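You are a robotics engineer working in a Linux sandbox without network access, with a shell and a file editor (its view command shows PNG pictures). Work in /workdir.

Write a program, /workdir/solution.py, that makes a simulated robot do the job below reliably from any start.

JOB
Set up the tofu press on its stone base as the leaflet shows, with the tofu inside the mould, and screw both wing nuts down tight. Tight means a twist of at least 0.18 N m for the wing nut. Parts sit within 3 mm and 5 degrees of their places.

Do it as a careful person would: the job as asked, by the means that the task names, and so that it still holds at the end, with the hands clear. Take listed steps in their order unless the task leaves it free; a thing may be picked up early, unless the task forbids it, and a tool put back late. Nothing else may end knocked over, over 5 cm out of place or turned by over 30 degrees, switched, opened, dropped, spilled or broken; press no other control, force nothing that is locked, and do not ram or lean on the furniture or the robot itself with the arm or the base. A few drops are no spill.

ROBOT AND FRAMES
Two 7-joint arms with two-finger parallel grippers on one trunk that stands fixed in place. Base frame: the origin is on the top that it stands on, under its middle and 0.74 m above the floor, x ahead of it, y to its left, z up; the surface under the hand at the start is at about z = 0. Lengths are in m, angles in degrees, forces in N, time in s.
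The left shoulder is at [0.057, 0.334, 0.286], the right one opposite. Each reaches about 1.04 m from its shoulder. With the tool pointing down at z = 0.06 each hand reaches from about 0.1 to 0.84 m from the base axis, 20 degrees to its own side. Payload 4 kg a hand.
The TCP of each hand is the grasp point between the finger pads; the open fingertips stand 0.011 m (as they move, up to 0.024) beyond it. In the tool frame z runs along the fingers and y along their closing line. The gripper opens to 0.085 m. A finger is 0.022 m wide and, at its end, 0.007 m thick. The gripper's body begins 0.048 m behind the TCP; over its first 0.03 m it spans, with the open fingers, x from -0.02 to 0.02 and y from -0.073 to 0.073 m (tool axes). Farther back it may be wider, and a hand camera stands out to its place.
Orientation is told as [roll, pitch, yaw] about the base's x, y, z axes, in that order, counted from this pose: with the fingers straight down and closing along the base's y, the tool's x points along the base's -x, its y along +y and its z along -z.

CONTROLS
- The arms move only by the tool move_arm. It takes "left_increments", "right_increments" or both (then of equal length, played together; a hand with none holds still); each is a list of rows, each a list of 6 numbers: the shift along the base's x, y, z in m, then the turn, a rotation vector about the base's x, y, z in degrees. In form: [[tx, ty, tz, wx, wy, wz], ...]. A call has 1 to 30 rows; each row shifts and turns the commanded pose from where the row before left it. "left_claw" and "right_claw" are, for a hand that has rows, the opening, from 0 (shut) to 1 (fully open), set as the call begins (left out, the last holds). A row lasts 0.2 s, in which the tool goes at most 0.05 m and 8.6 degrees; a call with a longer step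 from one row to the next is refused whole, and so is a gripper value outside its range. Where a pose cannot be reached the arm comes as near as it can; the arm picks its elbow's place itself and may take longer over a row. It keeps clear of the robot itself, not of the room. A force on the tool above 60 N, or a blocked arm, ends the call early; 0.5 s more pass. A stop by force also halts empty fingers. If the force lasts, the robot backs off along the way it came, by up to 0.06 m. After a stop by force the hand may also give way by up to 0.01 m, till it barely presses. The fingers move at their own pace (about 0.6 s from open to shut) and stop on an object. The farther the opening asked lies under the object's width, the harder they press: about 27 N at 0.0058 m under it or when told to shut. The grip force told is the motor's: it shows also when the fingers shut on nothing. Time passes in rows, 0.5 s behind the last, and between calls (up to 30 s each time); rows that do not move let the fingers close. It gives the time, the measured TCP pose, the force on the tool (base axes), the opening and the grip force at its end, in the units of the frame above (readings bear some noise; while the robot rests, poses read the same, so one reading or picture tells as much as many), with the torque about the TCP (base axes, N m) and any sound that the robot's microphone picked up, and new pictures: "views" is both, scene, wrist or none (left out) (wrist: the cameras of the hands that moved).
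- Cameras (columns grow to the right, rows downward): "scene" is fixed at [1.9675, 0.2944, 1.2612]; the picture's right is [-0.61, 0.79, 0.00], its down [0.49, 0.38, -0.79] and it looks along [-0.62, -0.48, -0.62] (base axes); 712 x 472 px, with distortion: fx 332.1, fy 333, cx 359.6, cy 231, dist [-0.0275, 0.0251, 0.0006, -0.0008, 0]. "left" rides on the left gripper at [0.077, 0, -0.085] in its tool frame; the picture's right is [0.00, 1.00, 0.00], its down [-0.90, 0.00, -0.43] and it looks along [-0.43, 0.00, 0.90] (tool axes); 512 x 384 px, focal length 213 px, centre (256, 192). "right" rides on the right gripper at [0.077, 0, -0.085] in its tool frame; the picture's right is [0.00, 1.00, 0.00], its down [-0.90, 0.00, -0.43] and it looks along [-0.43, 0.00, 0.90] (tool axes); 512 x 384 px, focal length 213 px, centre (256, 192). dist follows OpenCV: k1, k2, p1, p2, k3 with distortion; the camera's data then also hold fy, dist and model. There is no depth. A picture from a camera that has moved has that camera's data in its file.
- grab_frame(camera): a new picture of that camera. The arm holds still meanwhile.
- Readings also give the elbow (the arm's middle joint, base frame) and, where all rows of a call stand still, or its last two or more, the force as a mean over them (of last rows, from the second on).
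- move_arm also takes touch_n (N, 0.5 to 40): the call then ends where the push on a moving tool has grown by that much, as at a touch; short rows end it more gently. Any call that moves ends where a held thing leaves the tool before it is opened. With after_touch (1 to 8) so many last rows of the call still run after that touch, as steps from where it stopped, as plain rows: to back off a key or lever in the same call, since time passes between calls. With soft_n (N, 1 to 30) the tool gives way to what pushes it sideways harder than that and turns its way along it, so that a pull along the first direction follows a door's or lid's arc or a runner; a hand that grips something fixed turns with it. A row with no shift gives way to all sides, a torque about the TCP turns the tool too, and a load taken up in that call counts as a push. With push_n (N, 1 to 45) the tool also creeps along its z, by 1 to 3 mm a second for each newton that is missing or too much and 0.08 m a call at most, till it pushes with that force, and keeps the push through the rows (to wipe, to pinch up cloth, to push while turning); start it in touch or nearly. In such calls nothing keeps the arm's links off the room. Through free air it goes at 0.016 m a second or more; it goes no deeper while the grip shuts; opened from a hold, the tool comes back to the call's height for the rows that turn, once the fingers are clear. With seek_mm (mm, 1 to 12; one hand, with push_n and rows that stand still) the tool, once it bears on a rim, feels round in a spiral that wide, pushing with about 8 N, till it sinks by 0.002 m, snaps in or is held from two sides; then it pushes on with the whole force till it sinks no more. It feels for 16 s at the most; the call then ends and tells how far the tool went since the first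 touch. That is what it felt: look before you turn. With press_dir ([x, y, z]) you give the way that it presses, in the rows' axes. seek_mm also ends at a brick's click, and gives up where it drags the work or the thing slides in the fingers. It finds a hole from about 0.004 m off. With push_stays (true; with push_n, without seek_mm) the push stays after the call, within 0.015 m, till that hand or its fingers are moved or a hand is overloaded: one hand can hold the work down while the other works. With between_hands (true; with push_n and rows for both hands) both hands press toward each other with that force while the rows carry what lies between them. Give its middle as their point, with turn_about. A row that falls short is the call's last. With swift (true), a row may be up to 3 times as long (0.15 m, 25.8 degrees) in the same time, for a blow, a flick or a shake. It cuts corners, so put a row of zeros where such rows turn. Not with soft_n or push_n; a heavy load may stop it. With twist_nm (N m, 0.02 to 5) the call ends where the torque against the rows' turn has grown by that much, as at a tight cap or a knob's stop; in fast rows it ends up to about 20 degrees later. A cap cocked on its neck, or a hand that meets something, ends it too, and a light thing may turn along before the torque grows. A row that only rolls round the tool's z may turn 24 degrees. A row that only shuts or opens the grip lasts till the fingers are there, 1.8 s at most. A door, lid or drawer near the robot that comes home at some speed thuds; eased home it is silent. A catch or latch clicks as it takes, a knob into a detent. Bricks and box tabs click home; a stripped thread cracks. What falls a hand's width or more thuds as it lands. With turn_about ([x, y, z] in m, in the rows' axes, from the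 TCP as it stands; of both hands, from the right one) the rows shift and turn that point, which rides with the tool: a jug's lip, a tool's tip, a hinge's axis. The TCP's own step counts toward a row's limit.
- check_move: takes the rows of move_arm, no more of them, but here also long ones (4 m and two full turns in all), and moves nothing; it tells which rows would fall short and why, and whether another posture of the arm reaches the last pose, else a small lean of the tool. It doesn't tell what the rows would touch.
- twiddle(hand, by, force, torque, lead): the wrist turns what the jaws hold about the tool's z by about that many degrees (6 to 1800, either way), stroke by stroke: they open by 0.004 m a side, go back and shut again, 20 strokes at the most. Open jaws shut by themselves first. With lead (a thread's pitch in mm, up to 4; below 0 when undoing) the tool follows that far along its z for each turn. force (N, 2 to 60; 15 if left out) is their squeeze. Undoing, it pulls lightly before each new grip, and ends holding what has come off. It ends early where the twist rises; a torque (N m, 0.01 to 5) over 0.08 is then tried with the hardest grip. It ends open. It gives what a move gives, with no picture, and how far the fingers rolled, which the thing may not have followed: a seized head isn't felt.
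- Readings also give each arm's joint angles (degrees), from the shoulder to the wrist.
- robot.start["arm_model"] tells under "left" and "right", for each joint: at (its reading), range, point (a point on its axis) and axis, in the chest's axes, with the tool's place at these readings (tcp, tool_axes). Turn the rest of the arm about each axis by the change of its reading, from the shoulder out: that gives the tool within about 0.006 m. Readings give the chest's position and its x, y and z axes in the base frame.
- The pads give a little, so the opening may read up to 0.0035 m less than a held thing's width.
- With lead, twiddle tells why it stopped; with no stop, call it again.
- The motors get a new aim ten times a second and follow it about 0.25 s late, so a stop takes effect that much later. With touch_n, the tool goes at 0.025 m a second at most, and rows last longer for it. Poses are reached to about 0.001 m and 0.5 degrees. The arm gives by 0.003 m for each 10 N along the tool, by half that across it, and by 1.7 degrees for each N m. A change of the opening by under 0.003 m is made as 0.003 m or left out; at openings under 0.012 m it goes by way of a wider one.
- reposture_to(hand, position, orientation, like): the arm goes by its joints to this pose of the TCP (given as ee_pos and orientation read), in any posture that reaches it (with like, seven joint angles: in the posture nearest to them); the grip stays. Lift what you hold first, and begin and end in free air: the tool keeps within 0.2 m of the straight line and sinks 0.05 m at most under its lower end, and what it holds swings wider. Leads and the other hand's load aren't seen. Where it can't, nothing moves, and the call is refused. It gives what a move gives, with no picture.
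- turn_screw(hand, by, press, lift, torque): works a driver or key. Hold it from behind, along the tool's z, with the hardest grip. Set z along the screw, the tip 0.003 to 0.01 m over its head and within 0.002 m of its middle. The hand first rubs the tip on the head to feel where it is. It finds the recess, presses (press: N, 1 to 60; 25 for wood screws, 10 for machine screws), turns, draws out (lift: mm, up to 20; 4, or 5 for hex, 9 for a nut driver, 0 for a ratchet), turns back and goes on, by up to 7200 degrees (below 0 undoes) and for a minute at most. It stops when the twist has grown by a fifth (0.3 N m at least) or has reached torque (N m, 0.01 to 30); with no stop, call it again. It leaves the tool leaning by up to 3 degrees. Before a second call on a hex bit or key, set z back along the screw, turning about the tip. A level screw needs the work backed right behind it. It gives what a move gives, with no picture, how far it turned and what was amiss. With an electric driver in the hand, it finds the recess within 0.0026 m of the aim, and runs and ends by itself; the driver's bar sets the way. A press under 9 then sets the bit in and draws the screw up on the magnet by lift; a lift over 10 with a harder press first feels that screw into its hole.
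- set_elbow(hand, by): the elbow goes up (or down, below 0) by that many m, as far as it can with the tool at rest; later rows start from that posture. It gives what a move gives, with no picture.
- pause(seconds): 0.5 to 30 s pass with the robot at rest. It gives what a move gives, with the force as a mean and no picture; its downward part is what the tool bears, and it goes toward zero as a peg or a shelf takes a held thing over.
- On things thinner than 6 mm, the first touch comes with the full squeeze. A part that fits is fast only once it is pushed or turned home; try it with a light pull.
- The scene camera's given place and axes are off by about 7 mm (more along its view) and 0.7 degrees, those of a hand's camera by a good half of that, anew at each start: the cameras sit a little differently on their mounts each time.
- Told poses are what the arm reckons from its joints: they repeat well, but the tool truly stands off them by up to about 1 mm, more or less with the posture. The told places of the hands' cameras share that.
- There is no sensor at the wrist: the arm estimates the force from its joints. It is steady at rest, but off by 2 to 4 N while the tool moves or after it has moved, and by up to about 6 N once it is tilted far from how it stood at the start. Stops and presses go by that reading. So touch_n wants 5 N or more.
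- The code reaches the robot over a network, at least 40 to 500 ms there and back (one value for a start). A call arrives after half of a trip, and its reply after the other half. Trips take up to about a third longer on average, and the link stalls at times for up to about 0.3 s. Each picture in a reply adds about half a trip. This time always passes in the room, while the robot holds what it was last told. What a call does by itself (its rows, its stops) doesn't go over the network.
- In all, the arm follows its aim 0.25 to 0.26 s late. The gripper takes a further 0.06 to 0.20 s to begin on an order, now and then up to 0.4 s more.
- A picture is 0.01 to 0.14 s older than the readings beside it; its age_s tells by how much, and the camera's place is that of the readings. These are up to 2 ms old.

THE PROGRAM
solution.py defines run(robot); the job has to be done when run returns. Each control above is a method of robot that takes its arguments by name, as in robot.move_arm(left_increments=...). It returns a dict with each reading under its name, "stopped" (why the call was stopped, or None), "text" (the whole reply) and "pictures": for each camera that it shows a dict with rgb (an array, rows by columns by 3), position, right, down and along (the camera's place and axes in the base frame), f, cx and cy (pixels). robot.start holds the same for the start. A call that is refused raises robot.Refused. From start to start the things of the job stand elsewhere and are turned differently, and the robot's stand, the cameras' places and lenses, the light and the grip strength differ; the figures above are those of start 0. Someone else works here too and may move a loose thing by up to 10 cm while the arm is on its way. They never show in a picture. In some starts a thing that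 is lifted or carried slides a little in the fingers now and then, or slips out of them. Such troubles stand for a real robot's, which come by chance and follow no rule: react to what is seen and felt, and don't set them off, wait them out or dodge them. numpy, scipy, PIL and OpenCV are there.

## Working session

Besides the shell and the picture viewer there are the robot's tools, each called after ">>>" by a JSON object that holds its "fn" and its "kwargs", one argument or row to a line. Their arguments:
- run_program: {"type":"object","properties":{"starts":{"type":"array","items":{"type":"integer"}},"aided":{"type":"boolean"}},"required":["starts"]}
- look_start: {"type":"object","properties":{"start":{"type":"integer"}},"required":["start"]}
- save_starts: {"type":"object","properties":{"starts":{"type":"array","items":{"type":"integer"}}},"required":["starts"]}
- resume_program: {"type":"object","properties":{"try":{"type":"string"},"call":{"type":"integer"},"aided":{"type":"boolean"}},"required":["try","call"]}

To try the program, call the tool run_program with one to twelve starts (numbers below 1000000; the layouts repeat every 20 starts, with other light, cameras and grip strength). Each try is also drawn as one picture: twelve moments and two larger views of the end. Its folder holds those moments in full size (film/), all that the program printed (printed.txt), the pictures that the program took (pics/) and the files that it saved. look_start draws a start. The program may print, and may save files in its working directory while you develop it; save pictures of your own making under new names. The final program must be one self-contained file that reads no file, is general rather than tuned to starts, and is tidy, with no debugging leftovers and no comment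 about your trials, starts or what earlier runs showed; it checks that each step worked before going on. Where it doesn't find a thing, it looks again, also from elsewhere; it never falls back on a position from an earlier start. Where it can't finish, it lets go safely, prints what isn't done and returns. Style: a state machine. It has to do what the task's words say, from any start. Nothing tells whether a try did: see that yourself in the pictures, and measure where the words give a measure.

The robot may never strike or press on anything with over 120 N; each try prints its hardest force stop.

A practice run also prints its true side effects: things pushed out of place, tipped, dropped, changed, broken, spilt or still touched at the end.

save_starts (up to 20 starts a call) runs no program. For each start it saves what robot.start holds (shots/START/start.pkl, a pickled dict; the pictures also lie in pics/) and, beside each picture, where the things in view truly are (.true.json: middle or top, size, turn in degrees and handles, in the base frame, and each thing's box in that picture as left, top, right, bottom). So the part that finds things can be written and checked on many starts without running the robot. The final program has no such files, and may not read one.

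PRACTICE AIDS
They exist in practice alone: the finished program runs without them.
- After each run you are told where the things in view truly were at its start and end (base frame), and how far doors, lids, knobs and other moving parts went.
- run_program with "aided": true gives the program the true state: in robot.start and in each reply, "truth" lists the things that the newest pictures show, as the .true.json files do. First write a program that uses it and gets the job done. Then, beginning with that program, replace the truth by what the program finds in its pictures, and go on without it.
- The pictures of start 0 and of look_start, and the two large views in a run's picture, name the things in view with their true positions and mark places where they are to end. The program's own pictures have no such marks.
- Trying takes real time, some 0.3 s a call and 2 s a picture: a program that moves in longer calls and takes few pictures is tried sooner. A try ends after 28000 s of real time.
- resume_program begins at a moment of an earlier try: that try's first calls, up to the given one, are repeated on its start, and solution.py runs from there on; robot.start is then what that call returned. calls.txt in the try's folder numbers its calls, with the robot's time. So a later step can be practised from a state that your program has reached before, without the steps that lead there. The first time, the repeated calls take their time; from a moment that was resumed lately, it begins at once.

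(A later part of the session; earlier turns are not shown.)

>>> {"fn": "run_program", "kwargs": {
  "starts": [0,1,3,6,8,13,14,15,16,17,18,19],
  "aided": true
}}

```text
start 0: the program ran to its end; ended at 1676 s after 945 calls; force stops 0; side effects: none; picture: runs/032_start0/film.png
truly, at the start (base frame, m): stone press base middle [0.471, 0.059, 0.076], turned -20.0 degrees; drain board middle [0.558, -0.219, 0.019], turned 88.0 degrees; block of tofu middle [0.444, -0.264, 0.023], turned 88.0 degrees; pressing board middle [0.363, -0.261, 0.024], turned 88.0 degrees; round pressure block middle [0.446, -0.144, 0.023], turned 88.0 degrees; press crossbar middle [0.474, 0.45, 0.02], turned -180.0 degrees; long mould board middle [0.489, 0.33, 0.035], turned 90.0 degrees; short mould board middle [0.589, 0.33, 0.035], turned 90.0 degrees; long mould board middle [0.439, 0.33, 0.035], turned 90.0 degrees; short mould board middle [0.539, 0.33, 0.035], turned 90.0 degrees; wing nut middle [0.378, -0.115, 0.014], turned 25.0 degrees; wing nut middle [0.342, 0.364, 0.014], turned -170.0 degrees; tofu press leaflet middle [0.184, -0.015, 0.133], turned 93.0 degrees; mould board tray middle [0.474, 0.365, 0.009], turned 90.0 degrees; tofu tray middle [0.478, -0.216, 0.007], turned 88.0 degrees
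truly, at the end (base frame, m): stone press base middle [0.471, 0.059, 0.076], turned -20.0 degrees; drain board middle [0.471, 0.06, 0.036], turned -20.0 degrees; block of tofu middle [0.471, 0.06, 0.056], turned -20.0 degrees; pressing board middle [0.471, 0.061, 0.093], turned 160.0 degrees; round pressure block middle [0.471, 0.061, 0.102], turned 77.0 degrees; press crossbar middle [0.472, 0.059, 0.127], turned 159.0 degrees; long mould board middle [0.459, 0.028, 0.06], turned 160.0 degrees; short mould board middle [0.522, 0.04, 0.06], turned 70.0 degrees; long mould board middle [0.483, 0.092, 0.06], turned 160.0 degrees; short mould board middle [0.419, 0.079, 0.06], turned 69.0 degrees; wing nut middle [0.374, 0.095, 0.146], turned 3.0 degrees; wing nut middle [0.569, 0.023, 0.146], turned 165.0 degrees; mould board tray middle [0.474, 0.365, 0.009], turned 90.0 degrees; patchwork cloth middle [0.27, 0.633, 0.024], its own corners [[0.267, 0.645, 0.006], [0.3, 0.749, 0.006], [0.241, 0.596, 0.031], [0.301, 0.58, 0.014]], 15% lying open; flat bamboo basket middle [0.295, 0.645, 0.018], turned 90.0 degrees; tofu tray middle [0.478, -0.216, 0.007], turned 88.0 degrees
945 The press is set up and both nuts are tight.

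start 1: the program ran to its end; ended at 1549 s after 905 calls; force stops 0; side effects: none; picture: runs/032_start1/film.png
truly, at the start (base frame, m): stone press base middle [0.501, 0.011, 0.076], turned 166.0 degrees; drain board middle [0.622, -0.268, 0.019], turned 93.0 degrees; block of tofu middle [0.512, -0.323, 0.023], turned 93.0 degrees; pressing board middle [0.432, -0.327, 0.024], turned 93.0 degrees; round pressure block middle [0.317, -0.356, 0.018], turned 29.0 degrees; press crossbar middle [0.525, 0.4, 0.02], turned -180.0 degrees; long mould board middle [0.54, 0.28, 0.035], turned 90.0 degrees; short mould board middle [0.64, 0.28, 0.035], turned 90.0 degrees; long mould board middle [0.49, 0.28, 0.035], turned 90.0 degrees; short mould board middle [0.59, 0.28, 0.035], turned 90.0 degrees; wing nut middle [0.413, -0.171, 0.014], turned 108.0 degrees; wing nut middle [0.442, 0.32, 0.014], turned 24.0 degrees; tofu press leaflet middle [0.233, 0.017, 0.133], turned 91.0 degrees; mould board tray middle [0.525, 0.315, 0.009], turned 90.0 degrees; tofu tray middle [0.542, -0.272, 0.007], turned 93.0 degrees
truly, at the end (base frame, m): stone press base middle [0.502, 0.011, 0.076], turned 166.0 degrees; drain board middle [0.502, 0.011, 0.036], turned 166.0 degrees; pressing board middle [0.501, 0.011, 0.093], turned 166.0 degrees; round pressure block middle [0.501, 0.011, 0.102], turned 14.0 degrees; press crossbar middle [0.501, 0.011, 0.127], turned 166.0 degrees; long mould board middle [0.509, 0.044, 0.06], turned 166.0 degrees; short mould board middle [0.448, 0.023, 0.06], turned 76.0 degrees; long mould board middle [0.493, -0.022, 0.06], turned 166.0 degrees; short mould board middle [0.555, -0.002, 0.06], turned 76.0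 degrees; wing nut middle [0.603, -0.014, 0.146], turned 87.0 degrees; wing nut middle [0.401, 0.036, 0.146], turned -27.0 degrees; patchwork cloth middle [0.321, 0.583, 0.024], its own corners [[0.318, 0.595, 0.006], [0.35, 0.699, 0.006], [0.291, 0.546, 0.031], [0.352, 0.53, 0.014]], 15% lying open; flat bamboo basket middle [0.345, 0.595, 0.018], turned 90.0 degrees; mould board tray middle [0.525, 0.315, 0.009], turned 90.0 degrees; tofu tray middle [0.542, -0.272, 0.007], turned 93.0 degrees
905 The press is set up and both nuts are tight.

start 3: the program ran to its end; ended at 1180 s after 1021 calls; force stops 1, the hardest at 60 N; side effects: tofu curd broken; picture: runs/032_start3/film.png
truly, at the start (base frame, m): stone press base middle [0.524, 0.03, 0.076], turned 96.0 degrees; drain board middle [0.606, -0.285, 0.019], turned 87.0 degrees; block of tofu middle [0.491, -0.329, 0.023], turned 87.0 degrees; pressing board middle [0.411, -0.325, 0.024], turned 87.0 degrees; round pressure block middle [0.502, -0.188, 0.023], turned -48.0 degrees; press crossbar middle [0.525, 0.4, 0.02], turned -180.0 degrees; long mould board middle [0.54, 0.28, 0.035], turned 90.0 degrees; short mould board middle [0.64, 0.28, 0.035], turned 90.0 degrees; long mould board middle [0.49, 0.28, 0.035], turned 90.0 degrees; short mould board middle [0.59, 0.28, 0.035], turned 90.0 degrees; wing nut middle [0.427, -0.223, 0.014], turned -101.0 degrees; wing nut middle [0.416, 0.238, 0.014], turned 10.0 degrees; mould board tray middle [0.525, 0.315, 0.009], turned 90.0 degrees; tofu press leaflet middle [0.24, 0.02, 0.133], turned 90.0 degrees; tofu tray middle [0.526, -0.281, 0.007], turned 87.0 degrees
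truly, at the end (base frame, m): stone press base middle [0.524, 0.03, 0.076], turned 96.0 degrees; drain board middle [0.523, 0.031, 0.036], turned 96.0 degrees; pressing board middle [0.524, 0.031, 0.075], turned 96.0 degrees; round pressure block middle [0.524, 0.031, 0.084], turned -69.0 degrees; press crossbar middle [0.524, 0.033, 0.16], turned 96.0 degrees; long mould board middle [0.49, 0.027, 0.06], turned 96.0 degrees; short mould board middle [0.518, 0.086, 0.06], turned -174.0 degrees; long mould board middle [0.558, 0.034, 0.06], turned 96.0 degrees; short mould board middle [0.53, -0.024, 0.06], turned -174.0 degrees; wing nut middle [0.426, -0.226, 0.014], turned -101.0 degrees; wing nut middle [0.419, 0.238, 0.014], turned 10.0 degrees; patchwork cloth middle [0.321, 0.583, 0.024], its own corners [[0.318, 0.595, 0.006], [0.35, 0.699, 0.006], [0.291, 0.546, 0.031], [0.352, 0.53, 0.014]], 15% lying open; flat bamboo basket middle [0.345, 0.595, 0.018], turned 90.0 degrees; mould board tray middle [0.525, 0.315, 0.009], turned 90.0 degrees; tofu tray middle [0.526, -0.281, 0.007], turned 87.0 degrees
671 crossbar: it does not go home
683 crossbar: the press is no longer where it was seen
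742 crossbar: it does not go home
763 crossbar: it does not go home
784 crossbar: the press is no longer where it was seen
807 crossbar: the press is no longer where it was seen
854 crossbar: it does not go home
881 crossbar: it does not go home
908 crossbar: it does not go home
950 crossbar: it does not go home
978 crossbar: 71 is not a number from 0.5 to 40
1014 crossbar: the press is no longer where it was seen
1021 Not done: crossbar, wing nut, wing nut.

start 6: the program ran to its end; ended at 1191 s after 905 calls; force stops 0; side effects: none; picture: runs/032_start6/film.png
truly, at the start (base frame, m): stone press base middle [0.468, -0.024, 0.076], turned -92.0 degrees; drain board middle [0.57, -0.316, 0.019], turned 95.0 degrees; block of tofu middle [0.462, -0.375, 0.023], turned 95.0 degrees; pressing board middle [0.381, -0.381, 0.024], turned 95.0 degrees; round pressure block middle [0.467, -0.262, 0.023], turned 90.0 degrees; press crossbar middle [0.547, 0.369, 0.02], turned -175.0 degrees; long mould board middle [0.49, 0.23, 0.035], turned 90.0 degrees; short mould board middle [0.59, 0.23, 0.035], turned 90.0 degrees; long mould board middle [0.44, 0.23, 0.035], turned 90.0 degrees; short mould board middle [0.54, 0.23, 0.035], turned 90.0 degrees; wing nut middle [0.346, -0.295, 0.014], turned 165.0 degrees; wing nut middle [0.383, 0.167, 0.014], turned -29.0 degrees; mould board tray middle [0.475, 0.265, 0.009], turned 90.0 degrees; tofu tray middle [0.49, -0.323, 0.007], turned 95.0 degrees; tofu press leaflet middle [0.199, -0.037, 0.133], turned 89.0 degrees
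truly, at the end (base frame, m): stone press base middle [0.468, -0.024, 0.076], turned -92.0 degrees; drain board middle [0.467, -0.025, 0.036], turned 88.0 degrees; pressing board middle [0.465, -0.025, 0.093], turned 88.0 degrees; round pressure block middle [0.467, -0.262, 0.023], turned 90.0 degrees; press crossbar middle [0.547, 0.369, 0.02], turned -175.0 degrees; long mould board middle [0.432, -0.024, 0.06], turned 88.0 degrees; short mould board middle [0.465, -0.08, 0.06], turned 178.0 degrees; long mould board middle [0.501, -0.026, 0.06], turned 88.0 degrees; short mould board middle [0.468, 0.03, 0.06], turned 178.0 degrees; wing nut middle [0.346, -0.295, 0.014], turned 165.0 degrees; wing nut middle [0.381, 0.169, 0.014], turned -30.0 degrees; patchwork cloth middle [0.27, 0.533, 0.024], its own corners [[0.267, 0.545, 0.006], [0.3, 0.649, 0.006], [0.241, 0.496, 0.031], [0.302, 0.48, 0.014]], 15% lying open; flat bamboo basket middle [0.295, 0.545, 0.018], turned 90.0 degrees; tofu tray middle [0.49, -0.323, 0.007], turned 95.0 degrees; mould board tray middle [0.475, 0.265, 0.009], turned 90.0 degrees
504 pressing board: it does not sit in its place
510 pressing board: it is not where it was seen
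568 pressing board: it does not sit in its place
617 pressing board: it does not sit in its place
669 pressing board: it does not sit in its place
718 pressing board: it does not sit in its place
770 pressing board: it does not sit in its place
819 pressing board: it does not sit in its place
858 pressing board: the press is no longer where it was seen
903 pressing board: it does not sit in its place
905 Not done: pressing board, block, crossbar, wing nut, wing nut.

start 8: the program ran to its end; ended at 1586 s after 851 calls; force stops 0; side effects: none; picture: runs/032_start8/film.png
truly, at the start (base frame, m): stone press base middle [0.523, -0.083, 0.076], turned -176.0 degrees; drain board middle [0.617, -0.351, 0.019], turned 88.0 degrees; block of tofu middle [0.503, -0.397, 0.023], turned 88.0 degrees; pressing board middle [0.422, -0.394, 0.024], turned 88.0 degrees; round pressure block middle [0.513, -0.252, 0.023], turned -131.0 degrees; press crossbar middle [0.525, 0.3, 0.02], turned -180.0 degrees; long mould board middle [0.54, 0.18, 0.035], turned 90.0 degrees; short mould board middle [0.64, 0.18, 0.035], turned 90.0 degrees; long mould board middle [0.49, 0.18, 0.035], turned 90.0 degrees; short mould board middle [0.59, 0.18, 0.035], turned 90.0 degrees; wing nut middle [0.335, -0.337, 0.009], turned -59.0 degrees; wing nut middle [0.396, 0.146, 0.014], turned 176.0 degrees; tofu tray middle [0.537, -0.348, 0.007], turned 88.0 degrees; mould board tray middle [0.525, 0.215, 0.009], turned 90.0 degrees; tofu press leaflet middle [0.241, -0.071, 0.133], turned 89.0 degrees; patchwork cloth middle [0.321, 0.483, 0.024], its own corners [[0.318, 0.495, 0.006], [0.35, 0.599, 0.006], [0.291, 0.446, 0.031], [0.352, 0.43, 0.014]], 15%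 lying open
truly, at the end (base frame, m): stone press base middle [0.523, -0.083, 0.076], turned -176.0 degrees; drain board middle [0.523, -0.083, 0.036], turned -176.0 degrees; pressing board middle [0.523, -0.083, 0.093], turned 3.0 degrees; round pressure block middle [0.523, -0.084, 0.102], turned -117.0 degrees; press crossbar middle [0.522, -0.083, 0.128], turned -176.0 degrees; long mould board middle [0.521, -0.05, 0.06], turned -176.0 degrees; short mould board middle [0.468, -0.087, 0.06], turned 94.0 degrees; long mould board middle [0.525, -0.117, 0.06], turned -176.0 degrees; short mould board middle [0.577, -0.08, 0.06], turned 94.0 degrees; wing nut middle [0.425, -0.179, 0.009], turned -33.0 degrees; wing nut middle [0.419, -0.089, 0.146], turned 112.0 degrees; patchwork cloth middle [0.321, 0.483, 0.024], its own corners [[0.318, 0.495, 0.006], [0.35, 0.599, 0.006], [0.291, 0.446, 0.031], [0.352, 0.43, 0.014]], 15% lying open; flat bamboo basket middle [0.345, 0.495, 0.018], turned 90.0 degrees; tofu tray middle [0.537, -0.348, 0.007], turned 88.0 degrees; mould board tray middle [0.525, 0.215, 0.009], turned 90.0 degrees
65 drain board: the fingers met something
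801 wing nut: no grip is free
807 wing nut: no grip is free
813 wing nut: no grip is free
819 wing nut: no grip is free
825 wing nut: no grip is free
831 wing nut: no grip is free
837 wing nut: no grip is free
843 wing nut: no grip is free
849 wing nut: no grip is free
851 Not done: wing nut.

start 13: the program ran to its end; ended at 2113 s after 1106 calls; force stops 0; side effects: none; picture: runs/032_start13/film.png
truly, at the start (base frame, m): stone press base middle [0.532, 0.034, 0.076], turned -12.0 degrees; drain board middle [0.605, -0.225, 0.019], turned 90.0 degrees; block of tofu middle [0.493, -0.275, 0.023], turned 90.0 degrees; pressing board middle [0.412, -0.275, 0.024], turned 90.0 degrees; round pressure block middle [0.49, -0.155, 0.023], turned 90.0 degrees; press crossbar middle [0.535, 0.44, 0.02], turned -1.0 degrees; long mould board middle [0.54, 0.33, 0.035], turned 90.0 degrees; short mould board middle [0.64, 0.33, 0.035], turned 90.0 degrees; long mould board middle [0.49, 0.33, 0.035], turned 90.0 degrees; short mould board middle [0.59, 0.33, 0.035], turned 90.0 degrees; wing nut middle [0.307, -0.191, 0.009], turned -88.0 degrees; wing nut middle [0.427, 0.306, 0.014], turned -169.0 degrees; mould board tray middle [0.525, 0.365, 0.009], turned 90.0 degrees; tofu tray middle [0.525, -0.225, 0.007], turned 90.0 degrees; tofu press leaflet middle [0.244, 0.069, 0.133], turned 90.0 degrees; patchwork cloth middle [0.321, 0.633, 0.024], its own corners [[0.318, 0.645, 0.006], [0.35, 0.749, 0.006], [0.291, 0.596, 0.031], [0.352, 0.58, 0.014]], 15% lying open
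truly, at the end (base frame, m): stone press base middle [0.533, 0.034, 0.076], turned -13.0 degrees; drain board middle [0.533, 0.034, 0.036], turned -12.0 degrees; pressing board middle [0.533, 0.034, 0.093], turned 167.0 degrees; round pressure block middle [0.533, 0.034, 0.102], turned 73.0 degrees; press crossbar middle [0.533, 0.033, 0.127], turned -13.0 degrees; long mould board middle [0.54, 0.067, 0.06], turned 168.0 degrees; short mould board middle [0.479, 0.045, 0.06], turned 77.0 degrees; long mould board middle [0.526, 0.0, 0.06], turned 168.0 degrees; short mould board middle [0.587, 0.022, 0.06], turned 78.0 degrees; wing nut middle [0.634, 0.011, 0.146], turned -131.0 degrees; wing nut middle [0.431, 0.056, 0.146], turned 90.0 degrees; patchwork cloth middle [0.321, 0.633, 0.024], its own corners [[0.318, 0.645, 0.006], [0.35, 0.749, 0.006], [0.291, 0.596, 0.031], [0.352, 0.58, 0.014]], 15% lying open; mould board tray middle [0.525, 0.365, 0.009], turned 90.0 degrees; flat bamboo basket middle [0.345, 0.645, 0.018], turned 90.0 degrees; tofu tray middle [0.525, -0.225, 0.007], turned 90.0 degrees
439 pressing board: it is not where it was seen
779 wing nut: it does not go home
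1106 The press is set up and both nuts are tight.

start 14: the program ran to its end; ended at 2098 s after 1158 calls; force stops 0; side effects: none; picture: runs/032_start14/film.png
truly, at the start (base frame, m): stone press base middle [0.56, -0.064, 0.076], turned -25.0 degrees; drain board middle [0.624, -0.367, 0.019], turned 89.0 degrees; block of tofu middle [0.511, -0.415, 0.023], turned 89.0 degrees; pressing board middle [0.335, -0.372, 0.019], turned -119.0 degrees; round pressure block middle [0.516, -0.262, 0.023], turned -99.0 degrees; press crossbar middle [0.525, 0.3, 0.02], turned -180.0 degrees; long mould board middle [0.54, 0.18, 0.035], turned 90.0 degrees; short mould board middle [0.64, 0.18, 0.035], turned 90.0 degrees; long mould board middle [0.49, 0.18, 0.035], turned 90.0 degrees; short mould board middle [0.59, 0.18, 0.035], turned 90.0 degrees; wing nut middle [0.451, -0.328, 0.014], turned 103.0 degrees; wing nut middle [0.441, 0.238, 0.014], turned 6.0 degrees; mould board tray middle [0.525, 0.215, 0.009], turned 90.0 degrees; tofu press leaflet middle [0.234, -0.07, 0.133], turned 94.0 degrees; tofu tray middle [0.544, -0.365, 0.007], turned 89.0 degrees; patchwork cloth middle [0.32, 0.483, 0.024], its own corners [[0.317, 0.495, 0.006], [0.35, 0.599, 0.006], [0.291, 0.447, 0.031], [0.352, 0.43, 0.014]], 15% lying open
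truly, at the end (base frame, m): stone press base middle [0.56, -0.065, 0.076], turned -25.0 degrees; drain board middle [0.56, -0.065, 0.036], turned 155.0 degrees; pressing board middle [0.56, -0.066, 0.093], turned 155.0 degrees; round pressure block middle [0.56, -0.066, 0.102], turned -114.0 degrees; press crossbar middle [0.56, -0.065, 0.127], turned 155.0 degrees; long mould board middle [0.574, -0.034, 0.06], turned 156.0 degrees; short mould board middle [0.509, -0.043, 0.06], turned 66.0 degrees; long mould board middle [0.546, -0.096, 0.06], turned 156.0 degrees; short mould board middle [0.61, -0.088, 0.06], turned 66.0 degrees; wing nut middle [0.655, -0.109, 0.146], turned 166.0 degrees; wing nut middle [0.466, -0.021, 0.146], turned -42.0 degrees; patchwork cloth middle [0.32, 0.483, 0.024], its own corners [[0.317, 0.495, 0.006], [0.35, 0.599, 0.006], [0.291, 0.447, 0.031], [0.352, 0.43, 0.014]], 15% lying open; flat bamboo basket middle [0.345, 0.495, 0.018], turned 90.0 degrees; tofu tray middle [0.544, -0.365, 0.007], turned 89.0 degrees; mould board tray middle [0.525, 0.215, 0.009], turned 90.0 degrees
463 short board: the left hand did not reach its goal (out of reach)
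923 wing nut: the left arm finds no way to its goal
943 wing nut: the left arm finds no way to its goal
1050 wing nut: it does not stay on the stud
1158 The press is set up and both nuts are tight.

start 15: the program ran to its end; ended at 1367 s after 982 calls; force stops 0; side effects: none; picture: runs/032_start15/film.png
truly, at the start (base frame, m): stone press base middle [0.496, -0.025, 0.076], turned -150.0 degrees; drain board middle [0.563, -0.315, 0.019], turned 95.0 degrees; block of tofu middle [0.456, -0.375, 0.023], turned 95.0 degrees; pressing board middle [0.376, -0.383, 0.024], turned 95.0 degrees; round pressure block middle [0.442, -0.256, 0.023], turned 95.0 degrees; press crossbar middle [0.477, 0.356, 0.02], turned 179.0 degrees; long mould board middle [0.49, 0.236, 0.035], turned 89.0 degrees; short mould board middle [0.59, 0.234, 0.035], turned 89.0 degrees; long mould board middle [0.44, 0.237, 0.035], turned 89.0 degrees; short mould board middle [0.54, 0.235, 0.035], turned 89.0 degrees; wing nut middle [0.269, -0.324, 0.009], turned 148.0 degrees; wing nut middle [0.346, 0.17, 0.014], turned 37.0 degrees; tofu tray middle [0.484, -0.323, 0.007], turned 95.0 degrees; mould board tray middle [0.475, 0.271, 0.009], turned 89.0 degrees; tofu press leaflet middle [0.192, -0.03, 0.133], turned 92.0 degrees
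truly, at the end (base frame, m): stone press base middle [0.496, -0.025, 0.076], turned -150.0 degrees; drain board middle [0.495, -0.025, 0.036], turned 31.0 degrees; pressing board middle [0.496, -0.025, 0.093], turned 31.0 degrees; round pressure block middle [0.496, -0.024, 0.102], turned 67.0 degrees; press crossbar middle [0.496, -0.025, 0.128], turned -150.0 degrees; long mould board middle [0.478, 0.004, 0.06], turned -149.0 degrees; short mould board middle [0.542, 0.003, 0.06], turned 120.0 degrees; long mould board middle [0.513, -0.054, 0.06], turned 31.0 degrees; short mould board middle [0.448, -0.053, 0.06], turned 121.0 degrees; wing nut middle [0.269, -0.324, 0.009], turned 148.0 degrees; wing nut middle [0.585, 0.028, 0.146], turned -6.0 degrees; tofu tray middle [0.484, -0.323, 0.007], turned 95.0 degrees; patchwork cloth middle [0.27, 0.533, 0.024], its own corners [[0.267, 0.545, 0.006], [0.3, 0.649, 0.006], [0.241, 0.496, 0.031], [0.302, 0.48, 0.014]], 15% lying open; flat bamboo basket middle [0.295, 0.545, 0.018], turned 90.0 degrees; mould board tray middle [0.475, 0.271, 0.009], turned 89.0 degrees
814 wing nut: the left arm finds no way to its goal
835 wing nut: the left arm finds no way to its goal
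856 wing nut: the left arm finds no way to its goal
877 wing nut: the left arm finds no way to its goal
898 wing nut: the left arm finds no way to its goal
919 wing nut: the left arm finds no way to its goal
940 wing nut: the left arm finds no way to its goal
961 wing nut: the left arm finds no way to its goal
982 wing nut: the left arm finds no way to its goal
982 Not done: wing nut.

start 16: the program ran to its end; ended at 732 s after 339 calls; force stops 0; side effects: none; picture: runs/032_start16/film.png
truly, at the start (base frame, m): stone press base middle [0.467, 0.01, 0.076], turned -156.0 degrees; drain board middle [0.567, -0.27, 0.019], turned 91.0 degrees; block of tofu middle [0.456, -0.321, 0.023], turned 91.0 degrees; pressing board middle [0.375, -0.323, 0.024], turned 91.0 degrees; round pressure block middle [0.451, -0.202, 0.023], turned 91.0 degrees; press crossbar middle [0.494, 0.41, 0.02], turned -15.0 degrees; long mould board middle [0.49, 0.28, 0.035], turned 90.0 degrees; short mould board middle [0.59, 0.28, 0.035], turned 90.0 degrees; long mould board middle [0.44, 0.28, 0.035], turned 90.0 degrees; short mould board middle [0.54, 0.28, 0.035], turned 90.0 degrees; wing nut middle [0.343, -0.218, 0.014], turned -180.0 degrees; wing nut middle [0.358, 0.304, 0.014], turned -104.0 degrees; mould board tray middle [0.475, 0.315, 0.009], turned 90.0 degrees; tofu press leaflet middle [0.192, 0.02, 0.133], turned 88.0 degrees; tofu tray middle [0.487, -0.271, 0.007], turned 91.0 degrees
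truly, at the end (base frame, m): stone press base middle [0.467, 0.01, 0.076], turned -156.0 degrees; drain board middle [0.467, 0.011, 0.036], turned 24.0 degrees; block of tofu middle [0.456, -0.321, 0.023], turned 91.0 degrees; pressing board middle [0.375, -0.323, 0.024], turned 91.0 degrees; round pressure block middle [0.452, -0.202, 0.023], turned 91.0 degrees; press crossbar middle [0.494, 0.41, 0.02], turned -15.0 degrees; long mould board middle [0.49, 0.28, 0.035], turned 90.0 degrees; short mould board middle [0.59, 0.28, 0.035], turned 90.0 degrees; long mould board middle [0.44, 0.28, 0.035], turned 90.0 degrees; short mould board middle [0.54, 0.28, 0.035], turned 90.0 degrees; wing nut middle [0.346, -0.219, 0.014], turned -179.0 degrees; wing nut middle [0.358, 0.304, 0.014], turned -104.0 degrees; patchwork cloth middle [0.27, 0.583, 0.024], its own corners [[0.267, 0.595, 0.006], [0.3, 0.699, 0.006], [0.241, 0.546, 0.031], [0.302, 0.53, 0.014]], 15% lying open; flat bamboo basket middle [0.295, 0.595, 0.018], turned 90.0 degrees; mould board tray middle [0.475, 0.315, 0.009], turned 90.0 degrees; tofu tray middle [0.487, -0.271, 0.007], turned 91.0 degrees
63 drain board: it is no longer where it was seen
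90 drain board: the press is no longer where it was seen
115 drain board: the press is no longer where it was seen
140 drain board: the press is no longer where it was seen
165 drain board: the press is no longer where it was seen
190 drain board: the press is no longer where it was seen
215 drain board: the press is no longer where it was seen
220 drain board: the right hand did not reach its goal (stopped in row 27 (right hand): the held thing left the tool; the commanded pose is now the measured one)
256 drain board: the press is no longer where it was seen
281 drain board: the press is no longer where it was seen
306 drain board: the press is no longer where it was seen
331 drain board: the press is no longer where it was seen
339 Not done: drain board, tofu, long board, long board, short board, short board, pressing board, block, crossbar, wing nut, wing nut.

start 17: the program ran to its end; ended at 972 s after 773 calls; force stops 0; side effects: none; picture: runs/032_start17/film.png
truly, at the start (base frame, m): stone press base middle [0.566, 0.017, 0.076], turned 56.0 degrees; drain board middle [0.611, -0.284, 0.019], turned 91.0 degrees; block of tofu middle [0.5, -0.336, 0.023], turned 91.0 degrees; pressing board middle [0.419, -0.337, 0.024], turned 91.0 degrees; round pressure block middle [0.495, -0.216, 0.023], turned 91.0 degrees; press crossbar middle [0.525, 0.4, 0.02], turned -180.0 degrees; long mould board middle [0.54, 0.28, 0.035], turned 90.0 degrees; short mould board middle [0.64, 0.28, 0.035], turned 90.0 degrees; long mould board middle [0.49, 0.28, 0.035], turned 90.0 degrees; short mould board middle [0.59, 0.28, 0.035], turned 90.0 degrees; wing nut middle [0.417, -0.217, 0.017], turned 91.0 degrees; wing nut middle [0.398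, 0.206, 0.014], turned 132.0 degrees; tofu press leaflet middle [0.242, 0.03, 0.133], turned 88.0 degrees; tofu tray middle [0.531, -0.285, 0.007], turned 91.0 degrees; mould board tray middle [0.525, 0.315, 0.009], turned 90.0 degrees
truly, at the end (base frame, m): stone press base middle [0.566, 0.017, 0.076], turned 56.0 degrees; drain board middle [0.566, 0.016, 0.036], turned 55.0 degrees; pressing board middle [0.566, 0.016, 0.093], turned 55.0 degrees; round pressure block middle [0.566, 0.017, 0.102], turned 87.0 degrees; press crossbar middle [0.566, 0.017, 0.128], turned -125.0 degrees; long mould board middle [0.594, -0.003, 0.06], turned 55.0 degrees; short mould board middle [0.535, -0.029, 0.06], turned 146.0 degrees; long mould board middle [0.538, 0.035, 0.06], turned 55.0 degrees; short mould board middle [0.598, 0.061, 0.06], turned 146.0 degrees; wing nut middle [0.417, -0.217, 0.017], turned 91.0 degrees; wing nut middle [0.414, 0.235, 0.014], turned 150.0 degrees; patchwork cloth middle [0.32, 0.583, 0.024], its own corners [[0.317, 0.595, 0.006], [0.35, 0.699, 0.006], [0.291, 0.547, 0.031], [0.352, 0.53, 0.014]], 15% lying open; flat bamboo basket middle [0.345, 0.595, 0.018], turned 90.0 degrees; mould board tray middle [0.525, 0.315, 0.009], turned 90.0 degrees; tofu tray middle [0.531, -0.285, 0.007], turned 91.0 degrees
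613 wing nut: the right arm finds no way to its goal
633 wing nut: the right arm finds no way to its goal
653 wing nut: the right arm finds no way to its goal
673 wing nut: the right arm finds no way to its goal
693 wing nut: the right arm finds no way to its goal
713 wing nut: the right arm finds no way to its goal
733 wing nut: the right arm finds no way to its goal
753 wing nut: the right arm finds no way to its goal
773 wing nut: the right arm finds no way to its goal
773 Not done: wing nut, wing nut.

start 18: the program ran to its end; ended at 1826 s after 1002 calls; force stops 0; side effects: none; picture: runs/032_start18/film.png
truly, at the start (base frame, m): stone press base middle [0.527, 0.053, 0.076], turned -8.0 degrees; drain board middle [0.628, -0.284, 0.019], turned 91.0 degrees; block of tofu middle [0.517, -0.336, 0.023], turned 91.0 degrees; pressing board middle [0.436, -0.337, 0.024], turned 91.0 degrees; round pressure block middle [0.3, -0.37, 0.018], turned -34.0 degrees; press crossbar middle [0.525, 0.4, 0.02], turned -180.0 degrees; long mould board middle [0.54, 0.28, 0.035], turned 90.0 degrees; short mould board middle [0.64, 0.28, 0.035], turned 90.0 degrees; long mould board middle [0.49, 0.28, 0.035], turned 90.0 degrees; short mould board middle [0.59, 0.28, 0.035], turned 90.0 degrees; wing nut middle [0.449, -0.194, 0.014], turned -87.0 degrees; wing nut middle [0.391, 0.25, 0.014], turned -123.0 degrees; tofu press leaflet middle [0.244, 0.039, 0.133], turned 91.0 degrees; mould board tray middle [0.525, 0.315, 0.009], turned 90.0 degrees; tofu tray middle [0.548, -0.285, 0.007], turned 91.0 degrees; patchwork cloth middle [0.321, 0.583, 0.024], its own corners [[0.318, 0.595, 0.006], [0.35, 0.699, 0.006], [0.291, 0.546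, 0.031], [0.352, 0.53, 0.014]], 15% lying open
truly, at the end (base frame, m): stone press base middle [0.528, 0.052, 0.076], turned -8.0 degrees; drain board middle [0.527, 0.052, 0.036], turned -8.0 degrees; pressing board middle [0.529, 0.051, 0.093], turned 172.0 degrees; round pressure block middle [0.529, 0.051, 0.102], turned -38.0 degrees; press crossbar middle [0.527, 0.052, 0.127], turned 172.0 degrees; long mould board middle [0.533, 0.085, 0.06], turned 172.0 degrees; short mould board middle [0.474, 0.058, 0.06], turned 82.0 degrees; long mould board middle [0.523, 0.018, 0.06], turned 173.0 degrees; short mould board middle [0.583, 0.044, 0.06], turned 82.0 degrees; wing nut middle [0.425, 0.067, 0.146], turned -150.0 degrees; wing nut middle [0.631, 0.038, 0.146], turned 95.0 degrees; patchwork cloth middle [0.321, 0.583, 0.024], its own corners [[0.318, 0.595, 0.006], [0.35, 0.699, 0.006], [0.291, 0.546, 0.031], [0.352, 0.53, 0.014]], 15% lying open; flat bamboo basket middle [0.345, 0.595, 0.018], turned 90.0 degrees; mould board tray middle [0.525, 0.315, 0.009], turned 90.0 degrees; tofu tray middle [0.548, -0.285, 0.007], turned 91.0 degrees
485 pressing board: it is not where it was seen
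673 wing nut: the left hand did not reach its goal (stopped in row 14 (left hand): the held thing left the tool; the commanded pose is now the measured one)
1002 The press is set up and both nuts are tight.

start 19: the program ran to its end; ended at 2342 s after 1095 calls; force stops 0; side effects: none; picture: runs/032_start19/film.png
truly, at the start (base frame, m): stone press base middle [0.512, 0.018, 0.076], turned -61.0 degrees; drain board middle [0.624, -0.289, 0.019], turned 88.0 degrees; block of tofu middle [0.511, -0.335, 0.023], turned 88.0 degrees; pressing board middle [0.303, -0.262, 0.019], turned 60.0 degrees; round pressure block middle [0.433, -0.353, 0.023], turned -3.0 degrees; press crossbar middle [0.525, 0.4, 0.02], turned -180.0 degrees; long mould board middle [0.54, 0.28, 0.035], turned 90.0 degrees; short mould board middle [0.64, 0.28, 0.035], turned 90.0 degrees; long mould board middle [0.49, 0.28, 0.035], turned 90.0 degrees; short mould board middle [0.59, 0.28, 0.035], turned 90.0 degrees; wing nut middle [0.463, -0.211, 0.014], turned 70.0 degrees; wing nut middle [0.414, 0.34, 0.014], turned 90.0 degrees; tofu press leaflet middle [0.248, 0.022, 0.133], turned 92.0 degrees; mould board tray middle [0.525, 0.315, 0.009], turned 90.0 degrees; tofu tray middle [0.544, -0.286, 0.007], turned 88.0 degrees
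truly, at the end (base frame, m): stone press base middle [0.513, 0.018, 0.076], turned -61.0 degrees; drain board middle [0.513, 0.018, 0.036], turned 119.0 degrees; pressing board middle [0.513, 0.017, 0.093], turned -62.0 degrees; round pressure block middle [0.512, 0.018, 0.102], turned -15.0 degrees; press crossbar middle [0.512, 0.019, 0.127], turned 119.0 degrees; long mould board middle [0.484, 0.001, 0.06], turned 118.0 degrees; short mould board middle [0.488, 0.066, 0.06], turned 29.0 degrees; long mould board middle [0.544, 0.034, 0.06], turned 119.0 degrees; short mould board middle [0.54, -0.031, 0.06], turned 29.0 degrees; wing nut middle [0.563, -0.073, 0.146], turned 41.0 degrees; wing nut middle [0.462, 0.109, 0.146], turned 59.0 degrees; patchwork cloth middle [0.32, 0.583, 0.024], its own corners [[0.317, 0.595, 0.006], [0.35, 0.699, 0.006], [0.291, 0.547, 0.031], [0.352, 0.53, 0.014]], 15% lying open; flat bamboo basket middle [0.345, 0.595, 0.018], turned 90.0 degrees; mould board tray middle [0.525, 0.315, 0.009], turned 90.0 degrees; tofu tray middle [0.544, -0.286, 0.007], turned 88.0 degrees
71 drain board: the right hand did not reach its goal (stopped in row 6 (right hand): the held thing left the tool; the commanded pose is now the measured one)
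283 long board: it slipped out of the fingers
405 short board: the press is no longer where it was seen
466 short board: the press is no longer where it was seen
1095 The press is set up and both nuts are tight.
```

```bash
cd /workdir && ls && wc -l src/*.py
```

```text
X
build.sh
d
dev
n
pics
runs
s
shots
solution.py
src
start0
v
  184 src/a_geom.py
  127 src/b_models.py
  197 src/c_vision.py
  136 src/d_search.py
  164 src/e_arm.py
  161 src/f_bench.py
  146 src/g_parts.py
  252 src/h_pilot.py
  514 src/i_job.py
 1881 total
```

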